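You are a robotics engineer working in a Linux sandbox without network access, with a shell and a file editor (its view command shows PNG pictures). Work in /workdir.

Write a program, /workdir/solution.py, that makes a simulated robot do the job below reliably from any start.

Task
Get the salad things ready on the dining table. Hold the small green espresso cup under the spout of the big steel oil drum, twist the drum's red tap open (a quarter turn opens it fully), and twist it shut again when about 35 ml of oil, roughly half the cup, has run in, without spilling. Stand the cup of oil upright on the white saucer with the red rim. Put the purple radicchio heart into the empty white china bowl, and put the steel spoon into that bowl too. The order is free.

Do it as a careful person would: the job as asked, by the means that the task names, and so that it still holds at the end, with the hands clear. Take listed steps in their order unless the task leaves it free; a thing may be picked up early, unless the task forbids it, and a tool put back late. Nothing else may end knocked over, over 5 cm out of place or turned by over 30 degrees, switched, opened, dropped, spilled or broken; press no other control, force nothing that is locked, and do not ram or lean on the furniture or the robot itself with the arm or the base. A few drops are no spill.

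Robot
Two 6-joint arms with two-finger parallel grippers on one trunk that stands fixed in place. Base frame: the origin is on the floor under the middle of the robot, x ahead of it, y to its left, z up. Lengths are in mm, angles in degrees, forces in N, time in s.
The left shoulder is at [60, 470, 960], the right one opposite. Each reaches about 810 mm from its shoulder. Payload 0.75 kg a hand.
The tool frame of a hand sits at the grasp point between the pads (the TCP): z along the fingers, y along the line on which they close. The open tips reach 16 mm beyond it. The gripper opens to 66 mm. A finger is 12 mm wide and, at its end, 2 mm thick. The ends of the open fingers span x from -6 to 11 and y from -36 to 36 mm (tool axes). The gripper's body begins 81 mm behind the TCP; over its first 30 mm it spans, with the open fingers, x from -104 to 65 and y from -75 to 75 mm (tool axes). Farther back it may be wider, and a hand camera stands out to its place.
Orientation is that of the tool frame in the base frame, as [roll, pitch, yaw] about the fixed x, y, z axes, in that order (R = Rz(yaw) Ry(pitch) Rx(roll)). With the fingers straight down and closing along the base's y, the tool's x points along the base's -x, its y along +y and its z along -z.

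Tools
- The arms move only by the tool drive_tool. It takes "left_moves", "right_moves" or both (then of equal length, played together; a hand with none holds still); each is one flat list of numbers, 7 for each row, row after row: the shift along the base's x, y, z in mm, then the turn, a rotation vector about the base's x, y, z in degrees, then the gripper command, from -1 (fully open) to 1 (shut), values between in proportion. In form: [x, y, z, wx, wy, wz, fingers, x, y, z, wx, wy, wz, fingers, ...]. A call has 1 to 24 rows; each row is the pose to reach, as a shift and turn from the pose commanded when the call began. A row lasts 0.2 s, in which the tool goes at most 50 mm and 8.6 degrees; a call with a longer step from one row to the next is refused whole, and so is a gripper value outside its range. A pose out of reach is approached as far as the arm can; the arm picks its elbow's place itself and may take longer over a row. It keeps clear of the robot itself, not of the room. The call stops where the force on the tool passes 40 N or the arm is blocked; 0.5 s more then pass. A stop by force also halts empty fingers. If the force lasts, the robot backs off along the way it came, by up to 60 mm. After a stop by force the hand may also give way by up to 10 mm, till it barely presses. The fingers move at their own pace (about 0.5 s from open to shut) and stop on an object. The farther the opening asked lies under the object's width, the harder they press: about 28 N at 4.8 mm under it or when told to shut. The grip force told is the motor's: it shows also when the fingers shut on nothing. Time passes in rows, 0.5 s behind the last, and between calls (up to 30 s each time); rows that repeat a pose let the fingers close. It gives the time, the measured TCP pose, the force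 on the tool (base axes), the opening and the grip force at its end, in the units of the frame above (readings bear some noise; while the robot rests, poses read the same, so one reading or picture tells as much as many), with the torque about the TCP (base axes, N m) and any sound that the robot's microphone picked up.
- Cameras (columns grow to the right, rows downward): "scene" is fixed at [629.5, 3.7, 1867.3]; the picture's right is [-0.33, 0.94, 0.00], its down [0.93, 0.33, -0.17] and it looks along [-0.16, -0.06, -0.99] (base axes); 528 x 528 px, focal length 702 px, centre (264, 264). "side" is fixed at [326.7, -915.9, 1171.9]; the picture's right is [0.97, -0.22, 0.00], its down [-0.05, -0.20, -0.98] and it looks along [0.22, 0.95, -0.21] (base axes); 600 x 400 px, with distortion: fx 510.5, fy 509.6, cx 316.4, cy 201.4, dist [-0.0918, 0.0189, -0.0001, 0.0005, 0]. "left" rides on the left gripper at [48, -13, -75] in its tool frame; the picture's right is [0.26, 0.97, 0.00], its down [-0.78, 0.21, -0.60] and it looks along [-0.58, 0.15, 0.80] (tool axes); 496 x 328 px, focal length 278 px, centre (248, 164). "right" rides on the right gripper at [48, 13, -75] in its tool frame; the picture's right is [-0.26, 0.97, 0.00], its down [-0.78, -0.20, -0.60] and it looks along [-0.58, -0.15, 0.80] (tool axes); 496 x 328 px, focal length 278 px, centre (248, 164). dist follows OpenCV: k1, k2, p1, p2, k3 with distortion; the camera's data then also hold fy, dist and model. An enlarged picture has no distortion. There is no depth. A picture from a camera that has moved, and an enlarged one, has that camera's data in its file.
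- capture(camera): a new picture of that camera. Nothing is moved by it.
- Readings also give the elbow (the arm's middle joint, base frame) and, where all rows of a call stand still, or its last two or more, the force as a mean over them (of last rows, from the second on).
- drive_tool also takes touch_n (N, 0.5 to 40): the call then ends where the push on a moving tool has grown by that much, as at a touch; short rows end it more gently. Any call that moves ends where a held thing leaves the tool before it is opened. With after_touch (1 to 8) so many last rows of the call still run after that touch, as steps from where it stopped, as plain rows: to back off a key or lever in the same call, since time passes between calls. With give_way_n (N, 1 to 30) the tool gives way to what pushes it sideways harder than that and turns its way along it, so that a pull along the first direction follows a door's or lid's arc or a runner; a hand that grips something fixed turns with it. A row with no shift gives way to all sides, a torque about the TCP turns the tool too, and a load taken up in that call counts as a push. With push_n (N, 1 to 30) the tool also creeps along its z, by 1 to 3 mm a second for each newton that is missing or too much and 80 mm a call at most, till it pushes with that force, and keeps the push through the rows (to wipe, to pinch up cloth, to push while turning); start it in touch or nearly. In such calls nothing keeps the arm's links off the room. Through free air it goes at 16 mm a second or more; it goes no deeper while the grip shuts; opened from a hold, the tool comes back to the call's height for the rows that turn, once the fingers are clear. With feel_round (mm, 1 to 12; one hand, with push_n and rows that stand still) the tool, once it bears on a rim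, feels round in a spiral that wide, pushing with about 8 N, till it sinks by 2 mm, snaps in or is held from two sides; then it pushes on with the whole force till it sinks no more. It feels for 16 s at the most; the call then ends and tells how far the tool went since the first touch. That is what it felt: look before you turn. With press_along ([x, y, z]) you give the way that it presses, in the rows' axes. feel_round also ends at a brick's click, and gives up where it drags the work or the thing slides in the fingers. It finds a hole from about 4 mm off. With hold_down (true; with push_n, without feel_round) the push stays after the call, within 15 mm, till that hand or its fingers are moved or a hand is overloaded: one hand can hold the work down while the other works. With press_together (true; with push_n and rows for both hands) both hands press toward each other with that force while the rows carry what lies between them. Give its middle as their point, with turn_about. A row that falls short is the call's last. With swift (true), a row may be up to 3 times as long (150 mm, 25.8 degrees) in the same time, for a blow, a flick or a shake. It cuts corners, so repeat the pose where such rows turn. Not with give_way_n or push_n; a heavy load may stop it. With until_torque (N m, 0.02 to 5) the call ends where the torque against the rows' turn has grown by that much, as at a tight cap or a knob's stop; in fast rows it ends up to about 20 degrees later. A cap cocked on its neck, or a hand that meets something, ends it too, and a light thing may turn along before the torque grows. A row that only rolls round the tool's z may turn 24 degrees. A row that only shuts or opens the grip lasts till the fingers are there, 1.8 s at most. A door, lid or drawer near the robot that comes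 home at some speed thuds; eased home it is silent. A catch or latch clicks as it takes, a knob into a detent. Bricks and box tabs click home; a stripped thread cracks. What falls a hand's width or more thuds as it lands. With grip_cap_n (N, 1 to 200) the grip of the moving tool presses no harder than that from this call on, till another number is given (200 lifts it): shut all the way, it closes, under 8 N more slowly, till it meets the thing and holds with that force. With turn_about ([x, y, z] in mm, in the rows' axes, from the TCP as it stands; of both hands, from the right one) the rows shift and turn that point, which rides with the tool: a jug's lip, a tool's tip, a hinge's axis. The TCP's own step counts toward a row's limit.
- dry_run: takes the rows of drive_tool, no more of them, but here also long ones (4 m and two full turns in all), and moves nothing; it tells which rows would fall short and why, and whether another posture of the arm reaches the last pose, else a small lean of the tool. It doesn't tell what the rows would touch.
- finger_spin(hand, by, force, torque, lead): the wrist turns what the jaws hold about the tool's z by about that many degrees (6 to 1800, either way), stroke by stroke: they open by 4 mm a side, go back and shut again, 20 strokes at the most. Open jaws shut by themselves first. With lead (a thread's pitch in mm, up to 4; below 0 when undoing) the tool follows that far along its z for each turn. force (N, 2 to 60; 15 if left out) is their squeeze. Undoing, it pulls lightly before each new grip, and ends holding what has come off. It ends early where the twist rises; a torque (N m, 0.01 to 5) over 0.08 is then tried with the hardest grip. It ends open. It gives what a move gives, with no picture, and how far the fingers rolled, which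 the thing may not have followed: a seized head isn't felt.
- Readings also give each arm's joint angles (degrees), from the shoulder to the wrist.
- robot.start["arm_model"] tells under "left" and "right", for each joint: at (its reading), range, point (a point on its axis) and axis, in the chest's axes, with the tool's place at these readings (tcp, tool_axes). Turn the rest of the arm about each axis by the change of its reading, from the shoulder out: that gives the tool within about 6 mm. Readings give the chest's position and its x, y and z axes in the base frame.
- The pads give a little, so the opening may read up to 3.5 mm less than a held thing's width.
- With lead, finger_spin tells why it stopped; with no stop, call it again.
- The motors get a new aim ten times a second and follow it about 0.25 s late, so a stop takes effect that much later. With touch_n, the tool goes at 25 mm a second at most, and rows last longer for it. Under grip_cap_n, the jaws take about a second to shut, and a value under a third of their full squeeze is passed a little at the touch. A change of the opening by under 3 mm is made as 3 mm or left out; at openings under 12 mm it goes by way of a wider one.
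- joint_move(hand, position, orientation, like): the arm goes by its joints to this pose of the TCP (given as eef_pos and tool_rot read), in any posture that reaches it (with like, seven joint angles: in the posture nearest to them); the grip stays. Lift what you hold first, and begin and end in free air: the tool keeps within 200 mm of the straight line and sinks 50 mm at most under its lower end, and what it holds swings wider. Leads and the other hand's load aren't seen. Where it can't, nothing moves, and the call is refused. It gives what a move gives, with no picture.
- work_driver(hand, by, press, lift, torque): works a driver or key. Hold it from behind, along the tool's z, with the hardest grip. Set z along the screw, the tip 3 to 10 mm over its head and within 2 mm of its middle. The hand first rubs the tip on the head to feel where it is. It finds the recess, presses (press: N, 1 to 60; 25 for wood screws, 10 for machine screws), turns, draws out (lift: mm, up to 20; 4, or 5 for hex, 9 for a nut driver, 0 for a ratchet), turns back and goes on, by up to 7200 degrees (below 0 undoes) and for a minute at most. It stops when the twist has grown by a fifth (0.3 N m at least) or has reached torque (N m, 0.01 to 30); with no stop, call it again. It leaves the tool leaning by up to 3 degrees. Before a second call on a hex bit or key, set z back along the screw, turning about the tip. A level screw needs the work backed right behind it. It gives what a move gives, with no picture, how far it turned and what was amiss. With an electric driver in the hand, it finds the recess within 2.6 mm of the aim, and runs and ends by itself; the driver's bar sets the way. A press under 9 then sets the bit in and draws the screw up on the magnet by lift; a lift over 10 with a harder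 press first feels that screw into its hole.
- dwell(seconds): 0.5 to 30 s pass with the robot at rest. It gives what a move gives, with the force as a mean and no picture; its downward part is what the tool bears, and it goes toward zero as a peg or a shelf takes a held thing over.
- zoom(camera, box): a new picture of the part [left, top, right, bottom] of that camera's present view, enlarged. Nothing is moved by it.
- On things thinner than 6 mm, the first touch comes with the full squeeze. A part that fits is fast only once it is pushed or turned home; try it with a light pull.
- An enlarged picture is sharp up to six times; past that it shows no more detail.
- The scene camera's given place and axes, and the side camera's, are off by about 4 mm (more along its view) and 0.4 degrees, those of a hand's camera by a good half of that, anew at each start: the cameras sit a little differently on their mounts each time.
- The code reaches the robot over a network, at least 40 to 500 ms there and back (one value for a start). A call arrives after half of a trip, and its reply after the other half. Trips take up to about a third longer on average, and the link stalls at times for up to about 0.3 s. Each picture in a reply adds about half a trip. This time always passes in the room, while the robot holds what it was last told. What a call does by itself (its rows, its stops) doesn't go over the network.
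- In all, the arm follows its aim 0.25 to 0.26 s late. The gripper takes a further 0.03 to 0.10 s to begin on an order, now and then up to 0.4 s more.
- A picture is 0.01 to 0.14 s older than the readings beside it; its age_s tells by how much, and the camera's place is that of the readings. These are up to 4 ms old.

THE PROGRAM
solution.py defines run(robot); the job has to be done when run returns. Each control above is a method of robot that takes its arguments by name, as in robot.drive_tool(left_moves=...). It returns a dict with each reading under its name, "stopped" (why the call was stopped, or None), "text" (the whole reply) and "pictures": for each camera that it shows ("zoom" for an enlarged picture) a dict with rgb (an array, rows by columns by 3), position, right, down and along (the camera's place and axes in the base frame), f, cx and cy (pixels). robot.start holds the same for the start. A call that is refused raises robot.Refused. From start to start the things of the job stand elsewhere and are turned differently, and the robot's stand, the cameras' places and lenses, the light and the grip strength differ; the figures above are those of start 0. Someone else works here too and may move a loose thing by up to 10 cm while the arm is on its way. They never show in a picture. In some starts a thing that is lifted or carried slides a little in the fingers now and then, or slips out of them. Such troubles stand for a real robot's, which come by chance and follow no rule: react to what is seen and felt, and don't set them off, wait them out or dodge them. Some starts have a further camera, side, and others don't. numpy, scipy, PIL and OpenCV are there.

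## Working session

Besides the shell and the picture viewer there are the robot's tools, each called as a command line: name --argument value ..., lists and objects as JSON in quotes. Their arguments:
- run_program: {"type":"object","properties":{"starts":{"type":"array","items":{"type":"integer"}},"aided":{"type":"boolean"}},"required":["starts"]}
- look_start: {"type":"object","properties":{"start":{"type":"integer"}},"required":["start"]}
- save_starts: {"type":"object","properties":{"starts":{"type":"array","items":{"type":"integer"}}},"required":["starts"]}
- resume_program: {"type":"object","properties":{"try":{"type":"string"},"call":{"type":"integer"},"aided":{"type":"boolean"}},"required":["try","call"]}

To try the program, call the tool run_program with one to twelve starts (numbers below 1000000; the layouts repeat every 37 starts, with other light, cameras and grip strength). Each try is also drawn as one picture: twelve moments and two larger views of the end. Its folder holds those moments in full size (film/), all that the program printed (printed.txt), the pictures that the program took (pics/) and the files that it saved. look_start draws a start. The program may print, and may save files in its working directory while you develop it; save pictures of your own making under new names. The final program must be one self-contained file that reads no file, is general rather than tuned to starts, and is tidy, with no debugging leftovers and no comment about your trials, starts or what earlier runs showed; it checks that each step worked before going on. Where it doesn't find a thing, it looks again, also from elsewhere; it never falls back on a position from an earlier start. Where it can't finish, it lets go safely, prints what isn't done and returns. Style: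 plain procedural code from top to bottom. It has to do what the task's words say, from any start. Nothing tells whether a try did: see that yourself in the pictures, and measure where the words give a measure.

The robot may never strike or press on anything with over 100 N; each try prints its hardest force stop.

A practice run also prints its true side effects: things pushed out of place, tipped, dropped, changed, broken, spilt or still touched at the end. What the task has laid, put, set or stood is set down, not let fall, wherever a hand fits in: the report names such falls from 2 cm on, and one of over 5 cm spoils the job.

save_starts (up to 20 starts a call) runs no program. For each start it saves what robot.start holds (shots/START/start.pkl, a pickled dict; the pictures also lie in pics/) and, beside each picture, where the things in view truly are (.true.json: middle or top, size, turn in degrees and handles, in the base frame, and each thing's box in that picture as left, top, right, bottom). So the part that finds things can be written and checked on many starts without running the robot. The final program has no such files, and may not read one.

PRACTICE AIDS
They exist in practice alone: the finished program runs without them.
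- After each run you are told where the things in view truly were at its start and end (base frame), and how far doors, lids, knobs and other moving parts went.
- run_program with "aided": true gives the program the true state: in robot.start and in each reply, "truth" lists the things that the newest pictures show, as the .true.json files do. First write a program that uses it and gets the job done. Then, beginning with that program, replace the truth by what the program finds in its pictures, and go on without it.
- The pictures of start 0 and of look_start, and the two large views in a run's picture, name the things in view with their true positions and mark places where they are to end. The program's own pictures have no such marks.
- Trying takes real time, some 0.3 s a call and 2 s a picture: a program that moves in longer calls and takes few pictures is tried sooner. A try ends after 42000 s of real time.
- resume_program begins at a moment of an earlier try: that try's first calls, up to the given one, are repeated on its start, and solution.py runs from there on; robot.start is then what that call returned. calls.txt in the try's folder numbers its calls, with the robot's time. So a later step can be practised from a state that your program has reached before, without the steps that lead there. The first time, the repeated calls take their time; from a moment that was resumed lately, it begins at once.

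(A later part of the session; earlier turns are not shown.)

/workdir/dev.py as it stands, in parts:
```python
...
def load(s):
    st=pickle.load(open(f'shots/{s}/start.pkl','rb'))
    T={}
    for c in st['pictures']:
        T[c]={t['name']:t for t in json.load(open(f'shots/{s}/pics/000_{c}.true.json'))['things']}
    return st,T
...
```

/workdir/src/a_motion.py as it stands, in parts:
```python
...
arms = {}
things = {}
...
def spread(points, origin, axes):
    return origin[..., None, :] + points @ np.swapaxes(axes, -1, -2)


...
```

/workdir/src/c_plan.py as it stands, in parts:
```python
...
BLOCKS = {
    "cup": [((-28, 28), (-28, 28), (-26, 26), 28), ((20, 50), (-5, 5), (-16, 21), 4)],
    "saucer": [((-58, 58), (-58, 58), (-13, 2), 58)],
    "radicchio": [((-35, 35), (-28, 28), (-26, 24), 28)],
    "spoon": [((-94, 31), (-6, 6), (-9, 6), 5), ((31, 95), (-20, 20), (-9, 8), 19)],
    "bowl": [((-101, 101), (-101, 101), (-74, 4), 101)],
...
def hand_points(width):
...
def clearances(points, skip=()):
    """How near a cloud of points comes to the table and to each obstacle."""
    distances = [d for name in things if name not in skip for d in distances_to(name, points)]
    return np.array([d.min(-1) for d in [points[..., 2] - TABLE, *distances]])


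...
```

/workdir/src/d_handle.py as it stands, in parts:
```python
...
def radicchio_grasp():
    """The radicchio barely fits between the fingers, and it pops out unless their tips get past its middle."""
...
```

```bash
cd /workdir && sed -n 1,85p runs/030_start26/log.txt | cut -c1-250; ls runs/030_start26 runs/030_start26/film
```

```text
[4 4s] top lever [674.8  64.9 904.  224.9] q1.00 
[6 4s] top bowl [ 767.6 -226.2  864.    -0.1] q0.92 true [ 771. -219.  864.  135.    0.] err [-3.4 -7.2  0. ]
[8 4s] top saucer [450.1  22.3 803.1   0. ] q1.00 true [453.  28. 803. 135.   0.] err [-2.9 -5.7  0.1]
[10 4s] top radicchio [669.4 -65.5 816.  125.4] q0.97 true [673. -61. 816. -59.   0.] err [-3.6 -4.5  0. ]
[12 4s] top cup [504.9 117.  816.   -0.9] q0.99 true [507.6 123.7 816.  -31.    0. ] err [-2.7 -6.7  0. ]
[14 4s] top spoon [565.  -22.8 799.   54.1] q0.95 true [569. -17. 799.  54.   0.] err [-4.  -5.8 -0. ]
[15 4s] top spoon [565.  -22.9 799.   54. ] q0.94 true [569. -17. 799.  54.   0.] err [-4.  -5.9 -0. ]
[16 23s]   r 21 at [ 497.8 -116.1  897.7] [54. 63.  0.] err [-0.1 -0.7  0.3] rot 0.2 gap 66.0 q [ 36.  29.  83.  12.  42. -26.] F [-14. -10.   2.] sag [1.4 0.6] 
[17 25s]   r 5 at [ 503.5 -107.5  852.9] [54. 63.  0.] err [-0.6 -0.6 -0.8] rot 0.3 gap 66.0 q [ 36.  35.  83.  14.  37. -27.] F [-14. -10.   3.] sag [1.4 0.8] 
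[18 25s] near spoon [547.5 -37.2 799.   57.    0.    0. ] q0.65 true [569. -17. 799.  54.   0.] err [-21.5 -20.2  -0. ]
[19 28s]   r 7 at [544.5 -43.4 841.2] [57. 63. -1.] err [ 1.   0.  -1.2] rot 0.3 gap 33.3 q [ 39.  51.  55.  10.  49. -23.] F [-18. -15.   0.] sag [1.6 0.4] 
[20 30s]   r 6 at [544.1 -43.4 816.7] [57. 63. -0.] err [ 0.6  0.  -0.7] rot 0.1 gap 33.3 q [ 39.  53.  56.  11.  46. -24.] F [-1. -1.  4.] sag [1.6 0.4] 
[21 33s]   r 7 at [543.1 -42.9 807.8] [57. 63. -0.] err [-1.   0.5 -0.9] rot 0.1 gap 33.3 q [ 39.  54.  56.  11.  45. -24.] F [-4. -4.  5.] sag [1.6 0.4] 
[22 34s]   r 5 at [543.  -42.6 803. ] [57. 63. -0.] err [-1.1  0.8  0.3] rot 0.3 gap 33.3 q [ 39.  54.  57.  12.  44. -25.] F [-1. -1.  7.] sag [1.6 0.4] 
[23 36s]   r 6 at [544.4 -42.  803.1] [57. 63. -0.] err [0.3 1.4 6.4] rot 0.5 gap 33.0 q [ 39.  54.  57.  12.  44. -25.] F [-19. -15.  10.] sag [1.6 0.4] 
[24 38s]   r 2 at [544.1 -41.9 803.2] [57. 63. -0.] err [-0.4  0.7  0.5] rot 0.1 gap 33.3 q [ 39.  54.  56.  12.  44. -25.] F [-20. -16.   4.] sag [1.6 0.4] 
[24 38s] touch True
[25 39s]   r 3 at [546.  -43.  802.9] [56. 62. -1.] err [ 1.9 -1.1 -0.3] rot 0.5 gap 16.2 q [ 39.  54.  57.  12.  43. -25.] F [-2. -1.  4.] sag [1.6 0.4] 
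[26 42s] grip spoon True 8.9 bias [-14.6 -13.9  -4.6]
[27 44s]   r 6 at [539.  -53.3 858.4] [56. 63. -1.] err [ 0.8  1.3 -2.8] rot 0.1 gap 8.9 q [ 38.  47.  60.  11.  48. -24.] F [20. 18. -6.] sag [1.6 0.4] 
[29 53s]   r 32 at [ 702.9 -229.2  935.2] [ 34.  50. 108.] err [-1.1  0.2 -2.3] rot 0.3 gap 8.9 q [18. 48. 48. 14. 46. 85.] F [-24.  -6.  -1.] sag [1.5 0.8] 
[30 53s] top bowl [ 769.8 -224.6  864.1    0.2] q0.93 true [ 771. -219.  864.  135.    0.] err [-1.2 -5.6  0.1]
[31 58s]   r 13 at [ 730.1 -208.1  870.6] [ 33.  48. 107.] err [ 1.6  5.2 12.9] rot 1.2 gap 8.6 q [19. 62. 34. 14. 44. 86.] F [-30. -10.   4.] sag [1.5 0.8] 
[33 62s]   r 8 at [ 704.4 -224.3  942.6] [ 33.  49. 106.] err [-0.1  0.8 -2.4] rot 0.7 gap 33.7 q [18. 48. 46. 14. 47. 85.] F [33. 11.  1.] sag [1.5 0.8] 
[35 69s]   r 26 at [ 368.3 -414.9 1071.3] [10. 53. -0.] err [-1.9  0.4 11.4] rot 1.7 gap 33.7 q [ 10. -31. 124.  -0.  50.   0.] F [11.  3.  5.] sag [0.9 0.4] 
[37 70s] top bowl [ 768.7 -255.6  864.1   -1. ] q0.92 true [ 772. -249.  864.  121.    0.] err [-3.3 -6.6  0.1]
[38 70s] bowlfit [ 743.7 -222.2  840.1  288.8   30.6    7.4] q0.92
[38 70s] in bowl spoon True [ 743.7 -222.2  840.1  288.8   30.6    7.4] {'name': 'spoon', 'centre': [747.0, -215.0, 843.0], 'size': [189.0, 39.0, 18.0], 'yaw': -70.0, 'tilt': 32, 'foot_top_z': [786.0, 901.0], 'handles': [[739.0, -193.0, 857.0]]}
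[39 70s] top saucer [447.7  21.6 803.1  -0.1] q0.97 true [453.  28. 803. 135.   0.] err [-5.3 -6.4  0.1]
[40 70s] top cup [504.9 117.  816.1  -0.7] q0.98 true [507.6 123.7 816.  -31.    0. ] err [-2.7 -6.7  0.1]
[41 70s] top radicchio [669.4 -65.5 816.  125.4] q0.97 true [673. -61. 816. -59.   0.] err [-3.6 -4.5  0. ]
[43 85s]   r 33 at [593.4 -70.9 887.9] [ 7. 34. 40.] err [ 0.5 -0.8 -1.9] rot 0.2 gap 33.7 q [ 46.  46.  69. 114. -34. -55.] F [-14. -16.   4.] sag [1.7 0.4] 
[44 87s]   r 5 at [613.8 -69.4 849.9] [ 7. 34. 40.] err [-0.1 -2.  -0.2] rot 0.7 gap 65.7 q [ 44.  53.  63. 113. -33. -54.] F [-16. -15.   6.] sag [1.6 0.5] 
[45 87s] near radicchio [679.2 -37.7 816.  125.    0.    0. ] q1.00 true [673. -61. 816. -59.   0.] err [ 6.2 23.3  0. ]
[46 90s]   r 6 at [651.3 -37.2 833.5] [ 7. 34. 40.] err [-1.3  1.8 -2. ] rot 0.4 gap 65.7 q [ 44.  69.  34. 128. -40. -73.] F [-20. -20.   6.] sag [1.8 0.3] 
[47 90s] near radicchio [679.2 -40.4 819.4 125.2   0.    0. ] q1.02 true [673. -61. 816. -59.   0.] err [ 6.2 20.6  3.4]
[48 92s]   r 3 at [654.2 -36.2 831.6] [ 7. 34. 40.] err [-0.8  1.6 -0.8] rot 0.4 gap 65.7 q [ 44.  70.  31. 130. -40. -75.] F [-20. -23.   6.] sag [1.8 0.3] 
[49 98s] grip radicchio False 0.0 bias [-14.6 -13.9  -4.6]
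[51 103s]   r 8 at [615.8 -41.2 905.1] [ 8. 34. 40.] err [ 0.3  0.9 -1. ] rot 0.4 gap 66.0 q [ 46.  53.  52. 127. -40. -70.] F [21. 22. -5.] sag [1.8 0.3] 
[53 112s]   r 36 at [ 366.8 -417.9 1070.1] [ 9. 53. -0.] err [-3.4 -2.6 10.2] rot 1.8 gap 66.0 q [ 10. -32. 125.  -0.  50.   0.] F [12.  1.  6.] sag [0.9 0.3] 
[55 113s] top radicchio [688.1 -65.5 816.  120.2] q0.98 true [692. -61. 816. -64.   0.] err [-3.9 -4.5  0. ]
[57 123s]   r 33 at [ 644.5 -128.6  892.5] [ 52.  35. -40.] err [ 0.2  0.7 -1.5] rot 0.2 gap 66.0 q [  24.   45.   69.   58.   27. -112.] F [-18.  -9.   4.] sag [1.6 0.3] 
[58 125s]   r 5 at [ 656.6 -114.3  852.5] [ 52.  35. -40.] err [-0.5 -1.3 -1.5] rot 0.4 gap 66.0 q [  25.   52.   63.   59.   25. -114.] F [-18.  -9.   6.] sag [1.6 0.4] 
[59 125s] near radicchio [682.8 -55.3 809.3 119.7   0.    0. ] q1.02 true [692. -61. 816. -64.   0.] err [-9.2  5.7 -6.7]
[60 128s]   r 5 at [665.3 -79.2 829.6] [ 51.  35. -40.] err [-1.4 -0.8 -2.4] rot 0.2 gap 66.0 q [  28.   60.   52.   51.   24. -103.] F [-20.  -9.   7.] sag [1.5 0.8] 
[61 128s] near radicchio [685.5 -52.9 807.5 119.5   0.    0. ] q1.00 true [692. -61. 816. -64.   0.] err [-6.5  8.1 -8.5]
[62 130s]   r 8 at [683.8 -58.1 818.3] [ 51.  35. -40.] err [ 1.7 -0.9  1.2] rot 0.3 gap 65.7 q [ 29.  70.  34.  39.  29. -89.] F [-28. -14.   8.] sag [1.5 0.8] 
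[63 133s] grip radicchio True 60.4 bias [-1.9 13.3 -8.3]
[64 135s]   r 6 at [663.6 -77.8 865.3] [ 51.  35. -40.] err [-1.8  0.3 -5.3] rot 0.4 gap 60.4 q [ 28.  56.  52.  46.  27. -96.] F [28. 13. -8.] sag [1.5 0.8] 
[65 142s]   r 22 at [ 724.3 -280.6  931.4] [25. 49. -9.] err [-0.  -0.  -1.8] rot 0.3 gap 60.4 q [ 14.  48.  48.  11.  44. -25.] F [-30.  -6.  -5.] sag [1.5 0.6] 
[66 142s] top bowl [ 771.  -253.8  864.1    2. ] q0.90 true [ 772. -249.  864.  121.    0.] err [-1.  -4.8  0.1]
[67 146s]   r 13 at [ 752.1 -269.2  852.2] [25. 49. -9.] err [ 0.6 -1.3 -1.5] rot 0.3 gap 60.4 q [ 14.  63.  36.  10.  42. -25.] F [-32.  -8.   2.] sag [1.5 0.6] 
[69 151s]   r 8 at [ 724.1 -282.4  929.3] [ 24.  49. -10.] err [-0.5 -0.6 -2.4] rot 0.3 gap 66.0 q [ 14.  48.  49.  10.  43. -25.] F [33.  8. -1.] sag [1.5 0.6] 
[70 157s]   r 24 at [ 368.8 -416.3 1071.7] [10. 53. -0.] err [-1.4 -1.  11.8] rot 2.3 gap 66.0 q [ 10. -32. 125.   0.  50.  -0.] F [12.  3.  5.] sag [0.9 0.5] 
[72 158s] top bowl [ 767.8 -255.5  864.1   -1.1] q0.93 true [ 771. -249.  864.  120.    0.] err [-3.2 -6.5  0.1]
[73 158s] bowlfit [ 760.6 -286.1  824.1   57.8    0.3    3.9] q0.93
[73 158s] in bowl radicchio True [ 760.6 -286.1  824.1   57.8    0.3    3.9] {'name': 'radicchio heart', 'centre': [761.0, -279.0, 837.0], 'size': [60.0, 75.0, 52.0], 'yaw': 158.0, 'tilt': 39, 'foot_top_z': [788.0, 885.0]}
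[74 158s] top saucer [450.   22.6 803.1   0.3] q1.00 true [453.  28. 803. 135.   0.] err [-3.  -5.4  0.1]
[75 158s] top lever [675.7  65.7 904.  224.8] q1.00 true [ 679.   71.  904. -135.    0.] err [-3.3 -5.3 -0. ]
[76 158s] top cup [504.8 117.  816.1  -0.9] q0.97 true [507.6 123.7 816.  -31.    0. ] err [-2.7 -6.7  0.1]
[78 168s]   l 26 at [428.5 139.7 894.2] [-17.  30.  -1.] err [ 0.8 -0.1  2.1] rot 0.5 gap 66.0 q [ 54.  19. 121.  68. -34. -43.] F [-5. 10.  5.] sag [1.3 0.4] 
[79 170s]   l 5 at [449.1 131.9 853.9] [-16.  30.   0.] err [-0.2 -1.5  0.8] rot 0.1 gap 66.0 q [ 52.  28. 117.  61. -36. -36.] F [-7.  8.  8.] sag [1.3 0.2] 
[80 170s] near cup [511.3 150.9 810.5 327.   -0.4   2.1] q0.99 true [507.6 123.7 816.  -31.    0. ] err [ 3.7 27.2 -5.5]
[81 172s]   l 5 at [485.3 159.8 837.6] [-17.  32.  -1.] err [-0.3  0.9  0.8] rot 0.3 gap 66.0 q [ 45.  30. 116.  51. -31. -31.] F [-10.   7.   7.] sag [1.2 0.3] 
[82 172s] near cup [512.3 149.  813.5 327.   -1.   -0.2] q0.76 true [507.6 123.7 816.  -31.    0. ] err [ 4.8 25.3 -2.5]
[83 175s]   l 8 at [510.1 150.7 825.8] [-17.  30.  -1.] err [-0.3  0.9 -1.7] rot 0.3 gap 66.0 q [ 44.  35. 110.  48. -32. -28.] F [-9.  7.  7.] sag [1.2 0.3] 
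[84 178s] grip cup True 54.1 bias [ 8.4 33.  -3.6]
[85 181s]   l 7 at [511.7 152.9 848.9] [-16.  30.  -1.] err [ 0.4  2.3 -3.6] rot 0.5 gap 54.1 q [ 43.  32. 111.  52. -30. -33.] F [ 10. -10. -12.] sag [1.4 0.3] 
[86 185s]   l 17 at [624.8 134.6 849.5] [-31.  30.  -1.] err [-0.8 -0.1 -2.9] rot 0.3 gap 54.1 q [31. 44. 85.  0. -9.  1.] F [-15.  10.   4.] sag [1.6 0.4] 
[87 187s]   l 5 at [624.3 134.4 835.3] [-30.  30.  -1.] err [-0.5 -0.2 -0.2] rot 0.4 gap 54.1 q [ 31.  45.  85.   2. -10.  -1.] F [-13.   9.   7.] sag [1.5 0.3] 
[88 189s]   l 7 at [624.6 134.2 830.1] [-31.  30.  -1.] err [ 0.3 -0.2  2.8] rot 0.3 gap 54.1 q [ 31.  46.  85.   2. -11.  -0.] F [-13.   7.   7.] sag [1.5 0.3] 
[89 191s]   l 7 at [626.5 133.1 829.6] [-31.  29.  -1.] err [ 2.2 -1.3  8.3] rot 1.1 gap 54.1 q [ 31.  46.  85.   2. -12.  -0.] F [-14.   7.  10.] sag [1.5 0.3] 
[90 193s]   l 2 at [626.6 133.  829.7] [-31.  29.  -1.] err [ 0.1 -0.6  0.3] rot 0.2 gap 54.1 q [ 31.  46.  85.   1. -12.   0.] F [-7.  2.  4.] sag [1.5 0.3] 
[90 193s] touch True
[92 194s] top cup [621.  102.9 816.   -0.7] q1.02 true [623.  109.5 816.  -43.    1. ] err [-1.9 -6.6  0. ]
[93 198s] grip cup True 53.8 bias [ 7.5 29.3 -1.4]
[94 200s]   l 4 at [626.  134.7 830.9] [-30.  29.  -1.] err [-0.8  1.4 -5.7] rot 0.5 gap 53.8 q [ 31.  46.  85.   2. -11.  -0.] F [ 15.  -8. -13.] sag [1.8 0.4] 
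[95 203s]   l 12 at [650.   67.1 835.7] [-34.  29.  -1.] err [-0.2  0.8  1.1] rot 0.3 gap 53.8 q [34. 55. 65.  0. -1.  1.] F [-20.  13.   5.] sag [1.7 0.7] 
[96 205s]   l 4 at [650.1  65.7 833.4] [-34.  29.  -1.] err [-0.1 -0.6  1.8] rot 0.3 gap 53.8 q [34. 56. 65.  1. -1.  0.] F [-19.  13.   4.] sag [1.6 0.8] 
[97 206s]   l 2 at [648.6  65.4 830.2] [-34.  29.  -1.] err [-0.  -1.6 -0.2] rot 0.2 gap 53.8 q [34. 56. 65.  5. -1. -3.] F [-3.  2.  4.] sag [1.7 0.6] 
[98 209s]   swivel l [ 1.4  5.  10.4 16.7 23.3 29.6 35.  38.6 40.  40. ] -> 37.0 at [668.7  96.9 829.3] gap 53.8 dq [-3.0, 0.0, 0.0, -0.1, -4.3, 0.4, 4.3] F [-3.  1. -1.] tap -0.0 [679.0, 71.0, 902.0]
[99 209s] top cup [664.1  68.7 819.    0.8] q0.76 true [666.   75.5 817.  -43.    0. ] err [-1.9 -6.8  2. ]
[99 209s] cup offset [  6.1 -10.3]
[99 209s] slant [ 6.7 19. ]
[102 221s]   r 28 at [ 432.4 -342.6 1196. ] [ 28.   8. 177.] err [ 0.3 -0.1  0.3] rot 0.4 gap 66.0 q [ 10. -30. 125.  79.  18.  96.] F [-5.  0. -3.] sag [1.5 0.3] 
runs/030_start26:
calls.txt
film
film.png
k132_oil.pkl
k143_oil.pkl
k157_oil.pkl
log.txt
o018_01_spoon.png
o045_02_radicchio.png
o047_03_radicchio.png
o059_04_radicchio.png
o061_05_radicchio.png
o080_06_cup.png
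o082_07_cup.png
o099_08_topcup.png
o105_09_topcup.png
o107_10_lever.png
o109_11_lever.png
o120_12_topcup.png
o132_13_cup.png
o132_14_oil.png
o133_15_topcup.png
o143_16_cup.png
o143_17_oil.png
o144_18_topcup.png
o157_19_cup.png
o157_20_oil.png
pics
printed.txt
solution.py
state_014_survey.pkl
state_038_put_in_bowl.pkl
state_040_survey.pkl
state_073_put_in_bowl.pkl
state_074_survey.pkl
state_084_pick_cup.pkl
state_093_stand_beside_spout.pkl
state_099_hold_under_spout.pkl
state_119_feel_lever.pkl
state_132_measure_oil.pkl
state_143_measure_oil.pkl
state_157_measure_oil.pkl
state_163_fill_cup.pkl
state_163_work_tap.pkl
text.txt

runs/030_start26/film:
00_0s.png
01_9s.png
02_23s.png
03_49s.png
04_74s.png
05_108s.png
06_135s.png
07_178s.png
08_214s.png
09_269s.png
10_316s.png
11_379s.png
```

```bash
cd /workdir && ls runs/030_start26/pics | head -40; cat mont.py; for r in 024_start0 024_start14 024_start3 026_start3 026_start15 026_start26 026_start10 030_start10 030_start26; do echo $r $(grep -E "top bowl" runs/$r/log.txt | awk '{print $1}' | tr -d '[' | tr '\n' ' '); done
```

```text
000_left.json
000_left.png
000_right.json
000_right.png
000_scene.json
000_scene.png
000_side.json
000_side.png
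003_scene.json
003_scene.png
004_zoom.json
004_zoom.png
005_scene.json
005_scene.png
006_zoom.json
006_zoom.png
007_scene.json
007_scene.png
008_zoom.json
008_zoom.png
009_scene.json
009_scene.png
010_zoom.json
010_zoom.png
011_scene.json
011_scene.png
012_zoom.json
012_zoom.png
013_scene.json
013_scene.png
014_zoom.json
014_zoom.png
015_zoom.json
015_zoom.png
019_right.json
019_right.png
035_zoom.json
035_zoom.png
044_zoom.json
044_zoom.png
import sys
from PIL import Image, ImageDraw
def mont(files,out,cols=3,size=520):
    ims=[Image.open(f).convert('RGB') for f in files]
    ims=[i.resize((size,int(i.height*size/i.width)),Image.LANCZOS) for i in ims]
    rows=[ims[i:i+cols] for i in range(0,len(ims),cols)]
    H=sum(max(i.height for i in r) for r in rows)
    W=Image.new('RGB',(size*min(cols,len(ims)),H)); y=0;k=0
    d=ImageDraw.Draw(W)
    for r in rows:
        for j,i in enumerate(r):
            W.paste(i,(j*size,y)); d.text((j*size+3,y+3),'/'.join(files[k].split('/')[-3:]).replace('/pics',''),fill=(255,255,0)); k+=1
        y+=max(i.height for i in r)
    W.save(out)
if __name__=='__main__':
    mont(sys.argv[4:],sys.argv[1],int(sys.argv[2]),int(sys.argv[3]))
024_start0
024_start14
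024_start3
026_start3 6 48 54 68 73
026_start15 6 30 35 50 56
026_start26 6 31 37 56 71 76
026_start10 6 52 73 79 98 113 119
030_start10 6 30 37 52 55 62
030_start26 6 30 37 66 72grep: runs/024_start0/log.txt: No such file or directory
grep: runs/024_start14/log.txt: No such file or directory
grep: runs/024_start3/log.txt: No such file or directory
```

```bash
cd /workdir && sed -n 14,60p runs/030_start26/calls.txt | cut -c1-120; ls runs/030_start26/pics | grep png | tr '\n' ' '; echo; ls runs/030_start10/pics | grep png | tr '\n' ' '
```

```text
14 14.4 s zoom
15 15.9 s zoom
16 22.9 s drive_tool
17 24.8 s drive_tool
18 25.1 s capture
19 28.3 s drive_tool
20 30.3 s drive_tool
21 32.6 s drive_tool
22 34.4 s drive_tool
23 36.5 s drive_tool
24 37.8 s drive_tool
25 39.2 s drive_tool
26 41.9 s drive_tool
27 43.9 s drive_tool
28 49.0 s drive_tool
29 53.1 s drive_tool
30 53.4 s zoom
31 57.7 s drive_tool
32 59.5 s drive_tool
33 62.0 s drive_tool
34 66.4 s drive_tool
35 68.8 s drive_tool
36 70.0 s joint_move
37 70.3 s zoom
38 71.0 s zoom
39 73.8 s zoom
40 74.4 s zoom
41 75.0 s zoom
42 82.5 s drive_tool
43 85.2 s drive_tool
44 87.0 s drive_tool
45 87.3 s capture
46 89.7 s drive_tool
47 90.0 s capture
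48 91.7 s drive_tool
49 98.2 s drive_tool
50 100.3 s drive_tool
51 102.7 s drive_tool
52 108.4 s drive_tool
53 111.7 s drive_tool
54 112.8 s joint_move
55 113.2 s zoom
56 120.4 s drive_tool
57 123.1 s drive_tool
58 125.0 s drive_tool
59 125.3 s capture
60 127.5 s drive_tool
000_left.png 000_right.png 000_scene.png 000_side.png 003_scene.png 004_zoom.png 005_scene.png 006_zoom.png 007_scene.png 008_zoom.png 009_scene.png 010_zoom.png 011_scene.png 012_zoom.png 013_scene.png 014_zoom.png 015_zoom.png 019_right.png 035_zoom.png 044_zoom.png 045_zoom.png 046_zoom.png 048_zoom.png 049_zoom.png 054_right.png 057_right.png 067_zoom.png 072_right.png 075_right.png 081_zoom.png 089_zoom.png 090_zoom.png 091_zoom.png 092_zoom.png 093_zoom.png 098_left.png 100_left.png 112_zoom.png 120_zoom.png 128_zoom.png 130_right.png 132_right.png 145_zoom.png 156_zoom.png 157_right.png 158_zoom.png 159_zoom.png 168_zoom.png 169_right.png 170_zoom.png 171_zoom.png 184_zoom.png 185_right.png 186_zoom.png 194_zoom.png 198_zoom.png 199_zoom.png 202_zoom.png 203_zoom.png 215_zoom.png 216_zoom.png 
000_left.png 000_right.png 000_scene.png 000_side.png 003_scene.png 004_zoom.png 005_scene.png 006_zoom.png 007_scene.png 008_zoom.png 009_scene.png 010_zoom.png 011_scene.png 012_zoom.png 013_scene.png 014_zoom.png 015_zoom.png 019_right.png 035_zoom.png 044_zoom.png 045_zoom.png 046_zoom.png 048_zoom.png 049_zoom.png 054_right.png 056_right.png 064_zoom.png 068_zoom.png 077_zoom.png 078_zoom.png 079_zoom.png 080_zoom.png 081_zoom.png 086_left.png 088_left.png 101_zoom.png 108_zoom.png 116_zoom.png 118_right.png 120_right.png 131_zoom.png 141_zoom.png 142_right.png 143_zoom.png 144_zoom.png 158_zoom.png 159_right.png 160_zoom.png 161_zoom.png 173_zoom.png 174_right.png 175_zoom.png 183_zoom.png 187_zoom.png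 188_zoom.png 191_zoom.png 192_zoom.png 203_zoom.png 204_zoom.png 
```

```bash
cd /workdir && python mont.py pics/m.png 4 380 runs/030_start26/pics/{019_right,035_zoom,044_zoom,081_zoom}.png runs/030_start10/pics/{019_right,035_zoom,044_zoom,064_zoom,068_zoom,077_zoom,054_right,056_right}.png
```

```text
(no output)
```

View /workdir/pics/m.png

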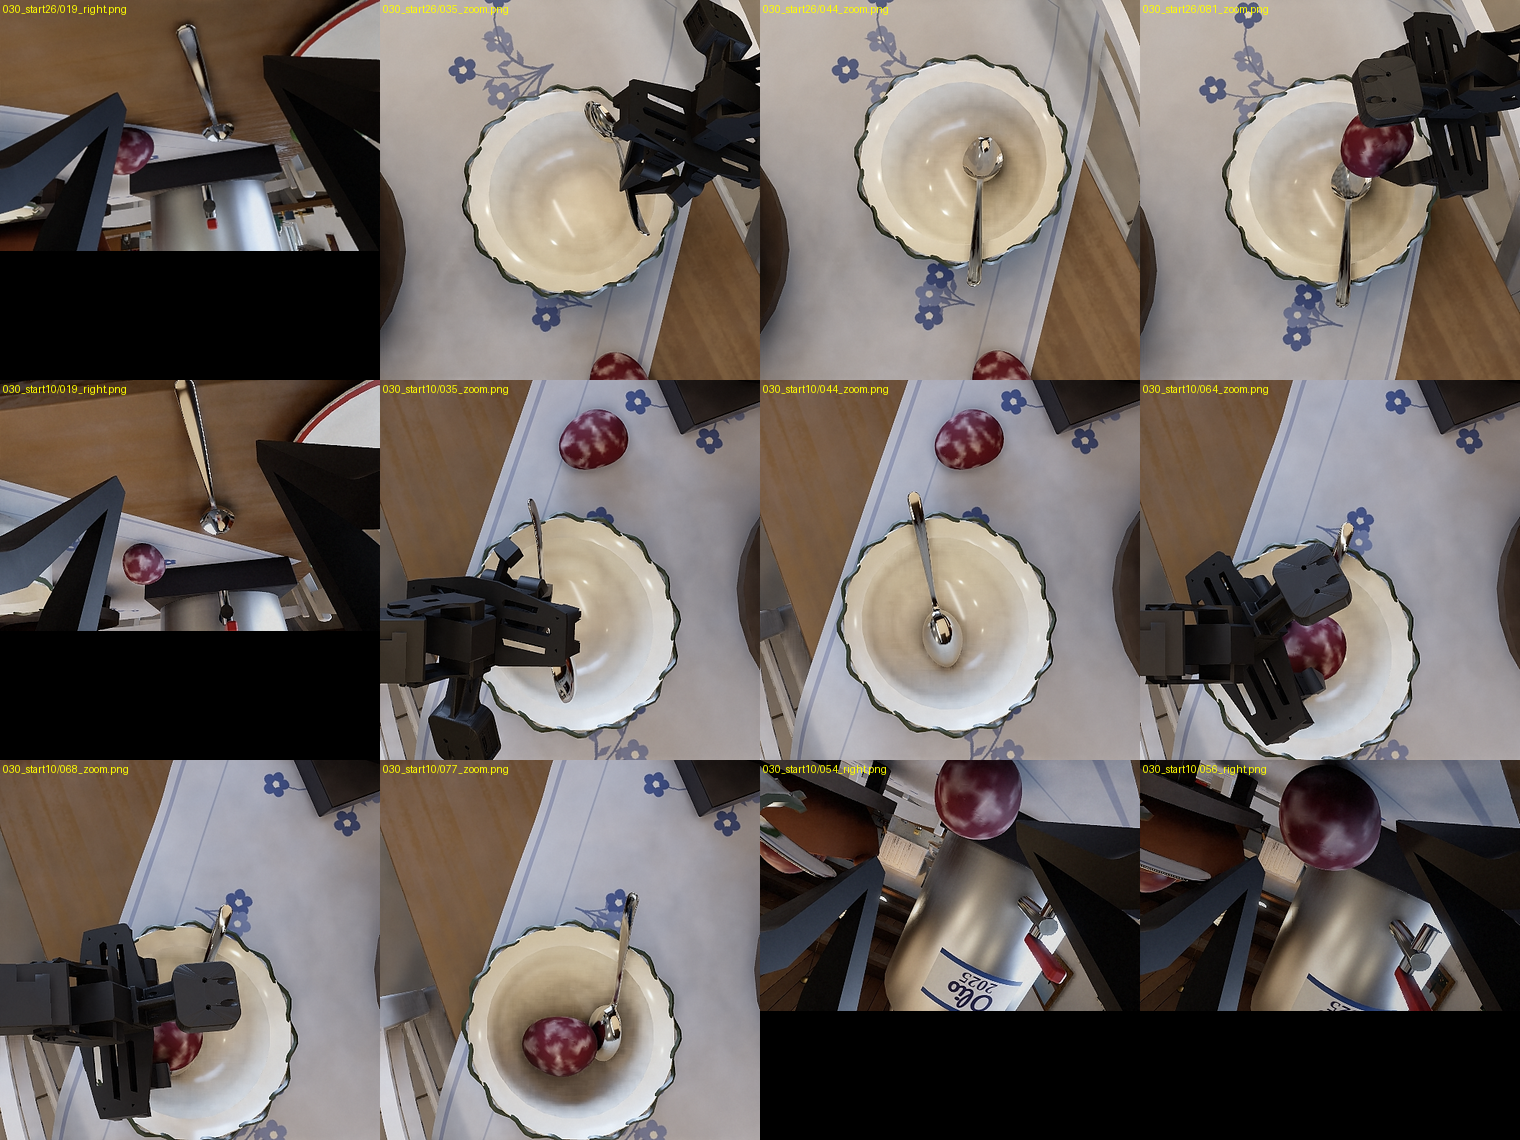

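```bash
cd /workdir
cat > t8.py <<'E'
import pickle,numpy as np
exec(open('/dev/stdin').read()) if False else None
import glob
src=''.join(open(f).read() for f in sorted(glob.glob('src/*.py'))); exec(src)
np.set_printoptions(precision=1,suppress=True,linewidth=200)
a,t,s,o=pickle.load(open('runs/030_start10/state_040_survey.pkl','rb')); arms.update(a); things.update(t)
tcp,axes=radicchio_grasp(); print(tcp)
names=['table']+[n+str(i) for n in things if n!='radicchio' for i in range(len(BLOCKS[n]))]
for back in (0,26,58):
    c=clearances(spread(hand_points(66),tcp-back*axes[:,2],axes),['radicchio']); print(back,{n:round(float(v)) for n,v in zip(names,c) if v<40})
E
python t8.py; cat tp3.py
```

```text
[654.3  26.4 830.1]
0 {'table': 5, 'bowl0': 14, 'spoon0': -2}
26 {'table': 15, 'bowl0': 13, 'spoon0': 2}
58 {'table': 27, 'bowl0': 23, 'spoon0': 14}
import warnings; warnings.simplefilter('ignore')
exec(open('tv.py').read().split("def one")[0])
def hdr(axes): return (Rotation.from_matrix(axes).as_euler('ZYZ',degrees=True)-[0,90,0]).round().astype(int)
def rep(h,tcp,axes,w,skip=()):
    q=arm_joints(h,tcp,axes); c=clearances(spread(hand_points(w),tcp,axes),skip)
    return f'hdr{hdr(axes)} q{q.round().astype(int)[[1,3,4,5,6]]} clr {c[0]:.0f}/{c[1:].min():.0f}'
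def one(a):
    s,b=a
    layout(s); arms['right']={}; out=''
    bias=b*unit((things['bowl'][:3]-SHOULDER['right'])*[1,1,0])
    for n,g,w in (('spoon',spoon_grasp,SPOON_OPENING),('radicchio',radicchio_grasp,66)):
        tcp,axes=g(); f=0; out+=f'{s:2d} {n[:3]} {f:5.0f} '+rep('right',tcp,axes,w,[n])
        if n=='spoon': out+=f' side {np.degrees(np.arcsin(axes[2,1])):.0f} x {local(tcp,things[n])[0]:.0f}'
        else: out+=f' w {2*length(axes[:,1]@axes_of(things[n])*RADICCHIO_RADII):.0f} off {(things[n][:3]-tcp)@axes}'
        arms['right'].update(load=(placed(HOLDS[n][3],things.pop(n))-tcp)@axes,bias=(bias,np.eye(3)))
        tcp,axes=place_in_bowl(n,w); H=spread(arms['right']['load'],tcp,axes); B=things['bowl']
        out+=' | put '+rep('right',tcp+bias,axes,w)[:-6]+f' clr {clearances(spread(hand_points(w),tcp,axes)).min():.0f} gap {clearances(H).min():.0f}'
        if n=='spoon':
            d=H[9]-H[-1]; out+=f' head {(H[9]-[*B[:2],797]).round()} slope {np.degrees(np.arcsin(-d[2]/length(d))):.0f} yaw {heading_of(d):.0f} zmid {H[13,2]:.0f}\n'
            yaw=heading_of(d); things['spoon']=np.r_[np.r_[B[:2],843]-38*level(yaw),yaw,33*level(yaw+90)[:2]]
        else: out+=f' at {(H.mean(0)-[*B[:2],824]).round()}'
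    return out
if __name__=='__main__':
    from multiprocessing import Pool
    for o in Pool(2).map(one,eval(sys.argv[1])): print(o)
```

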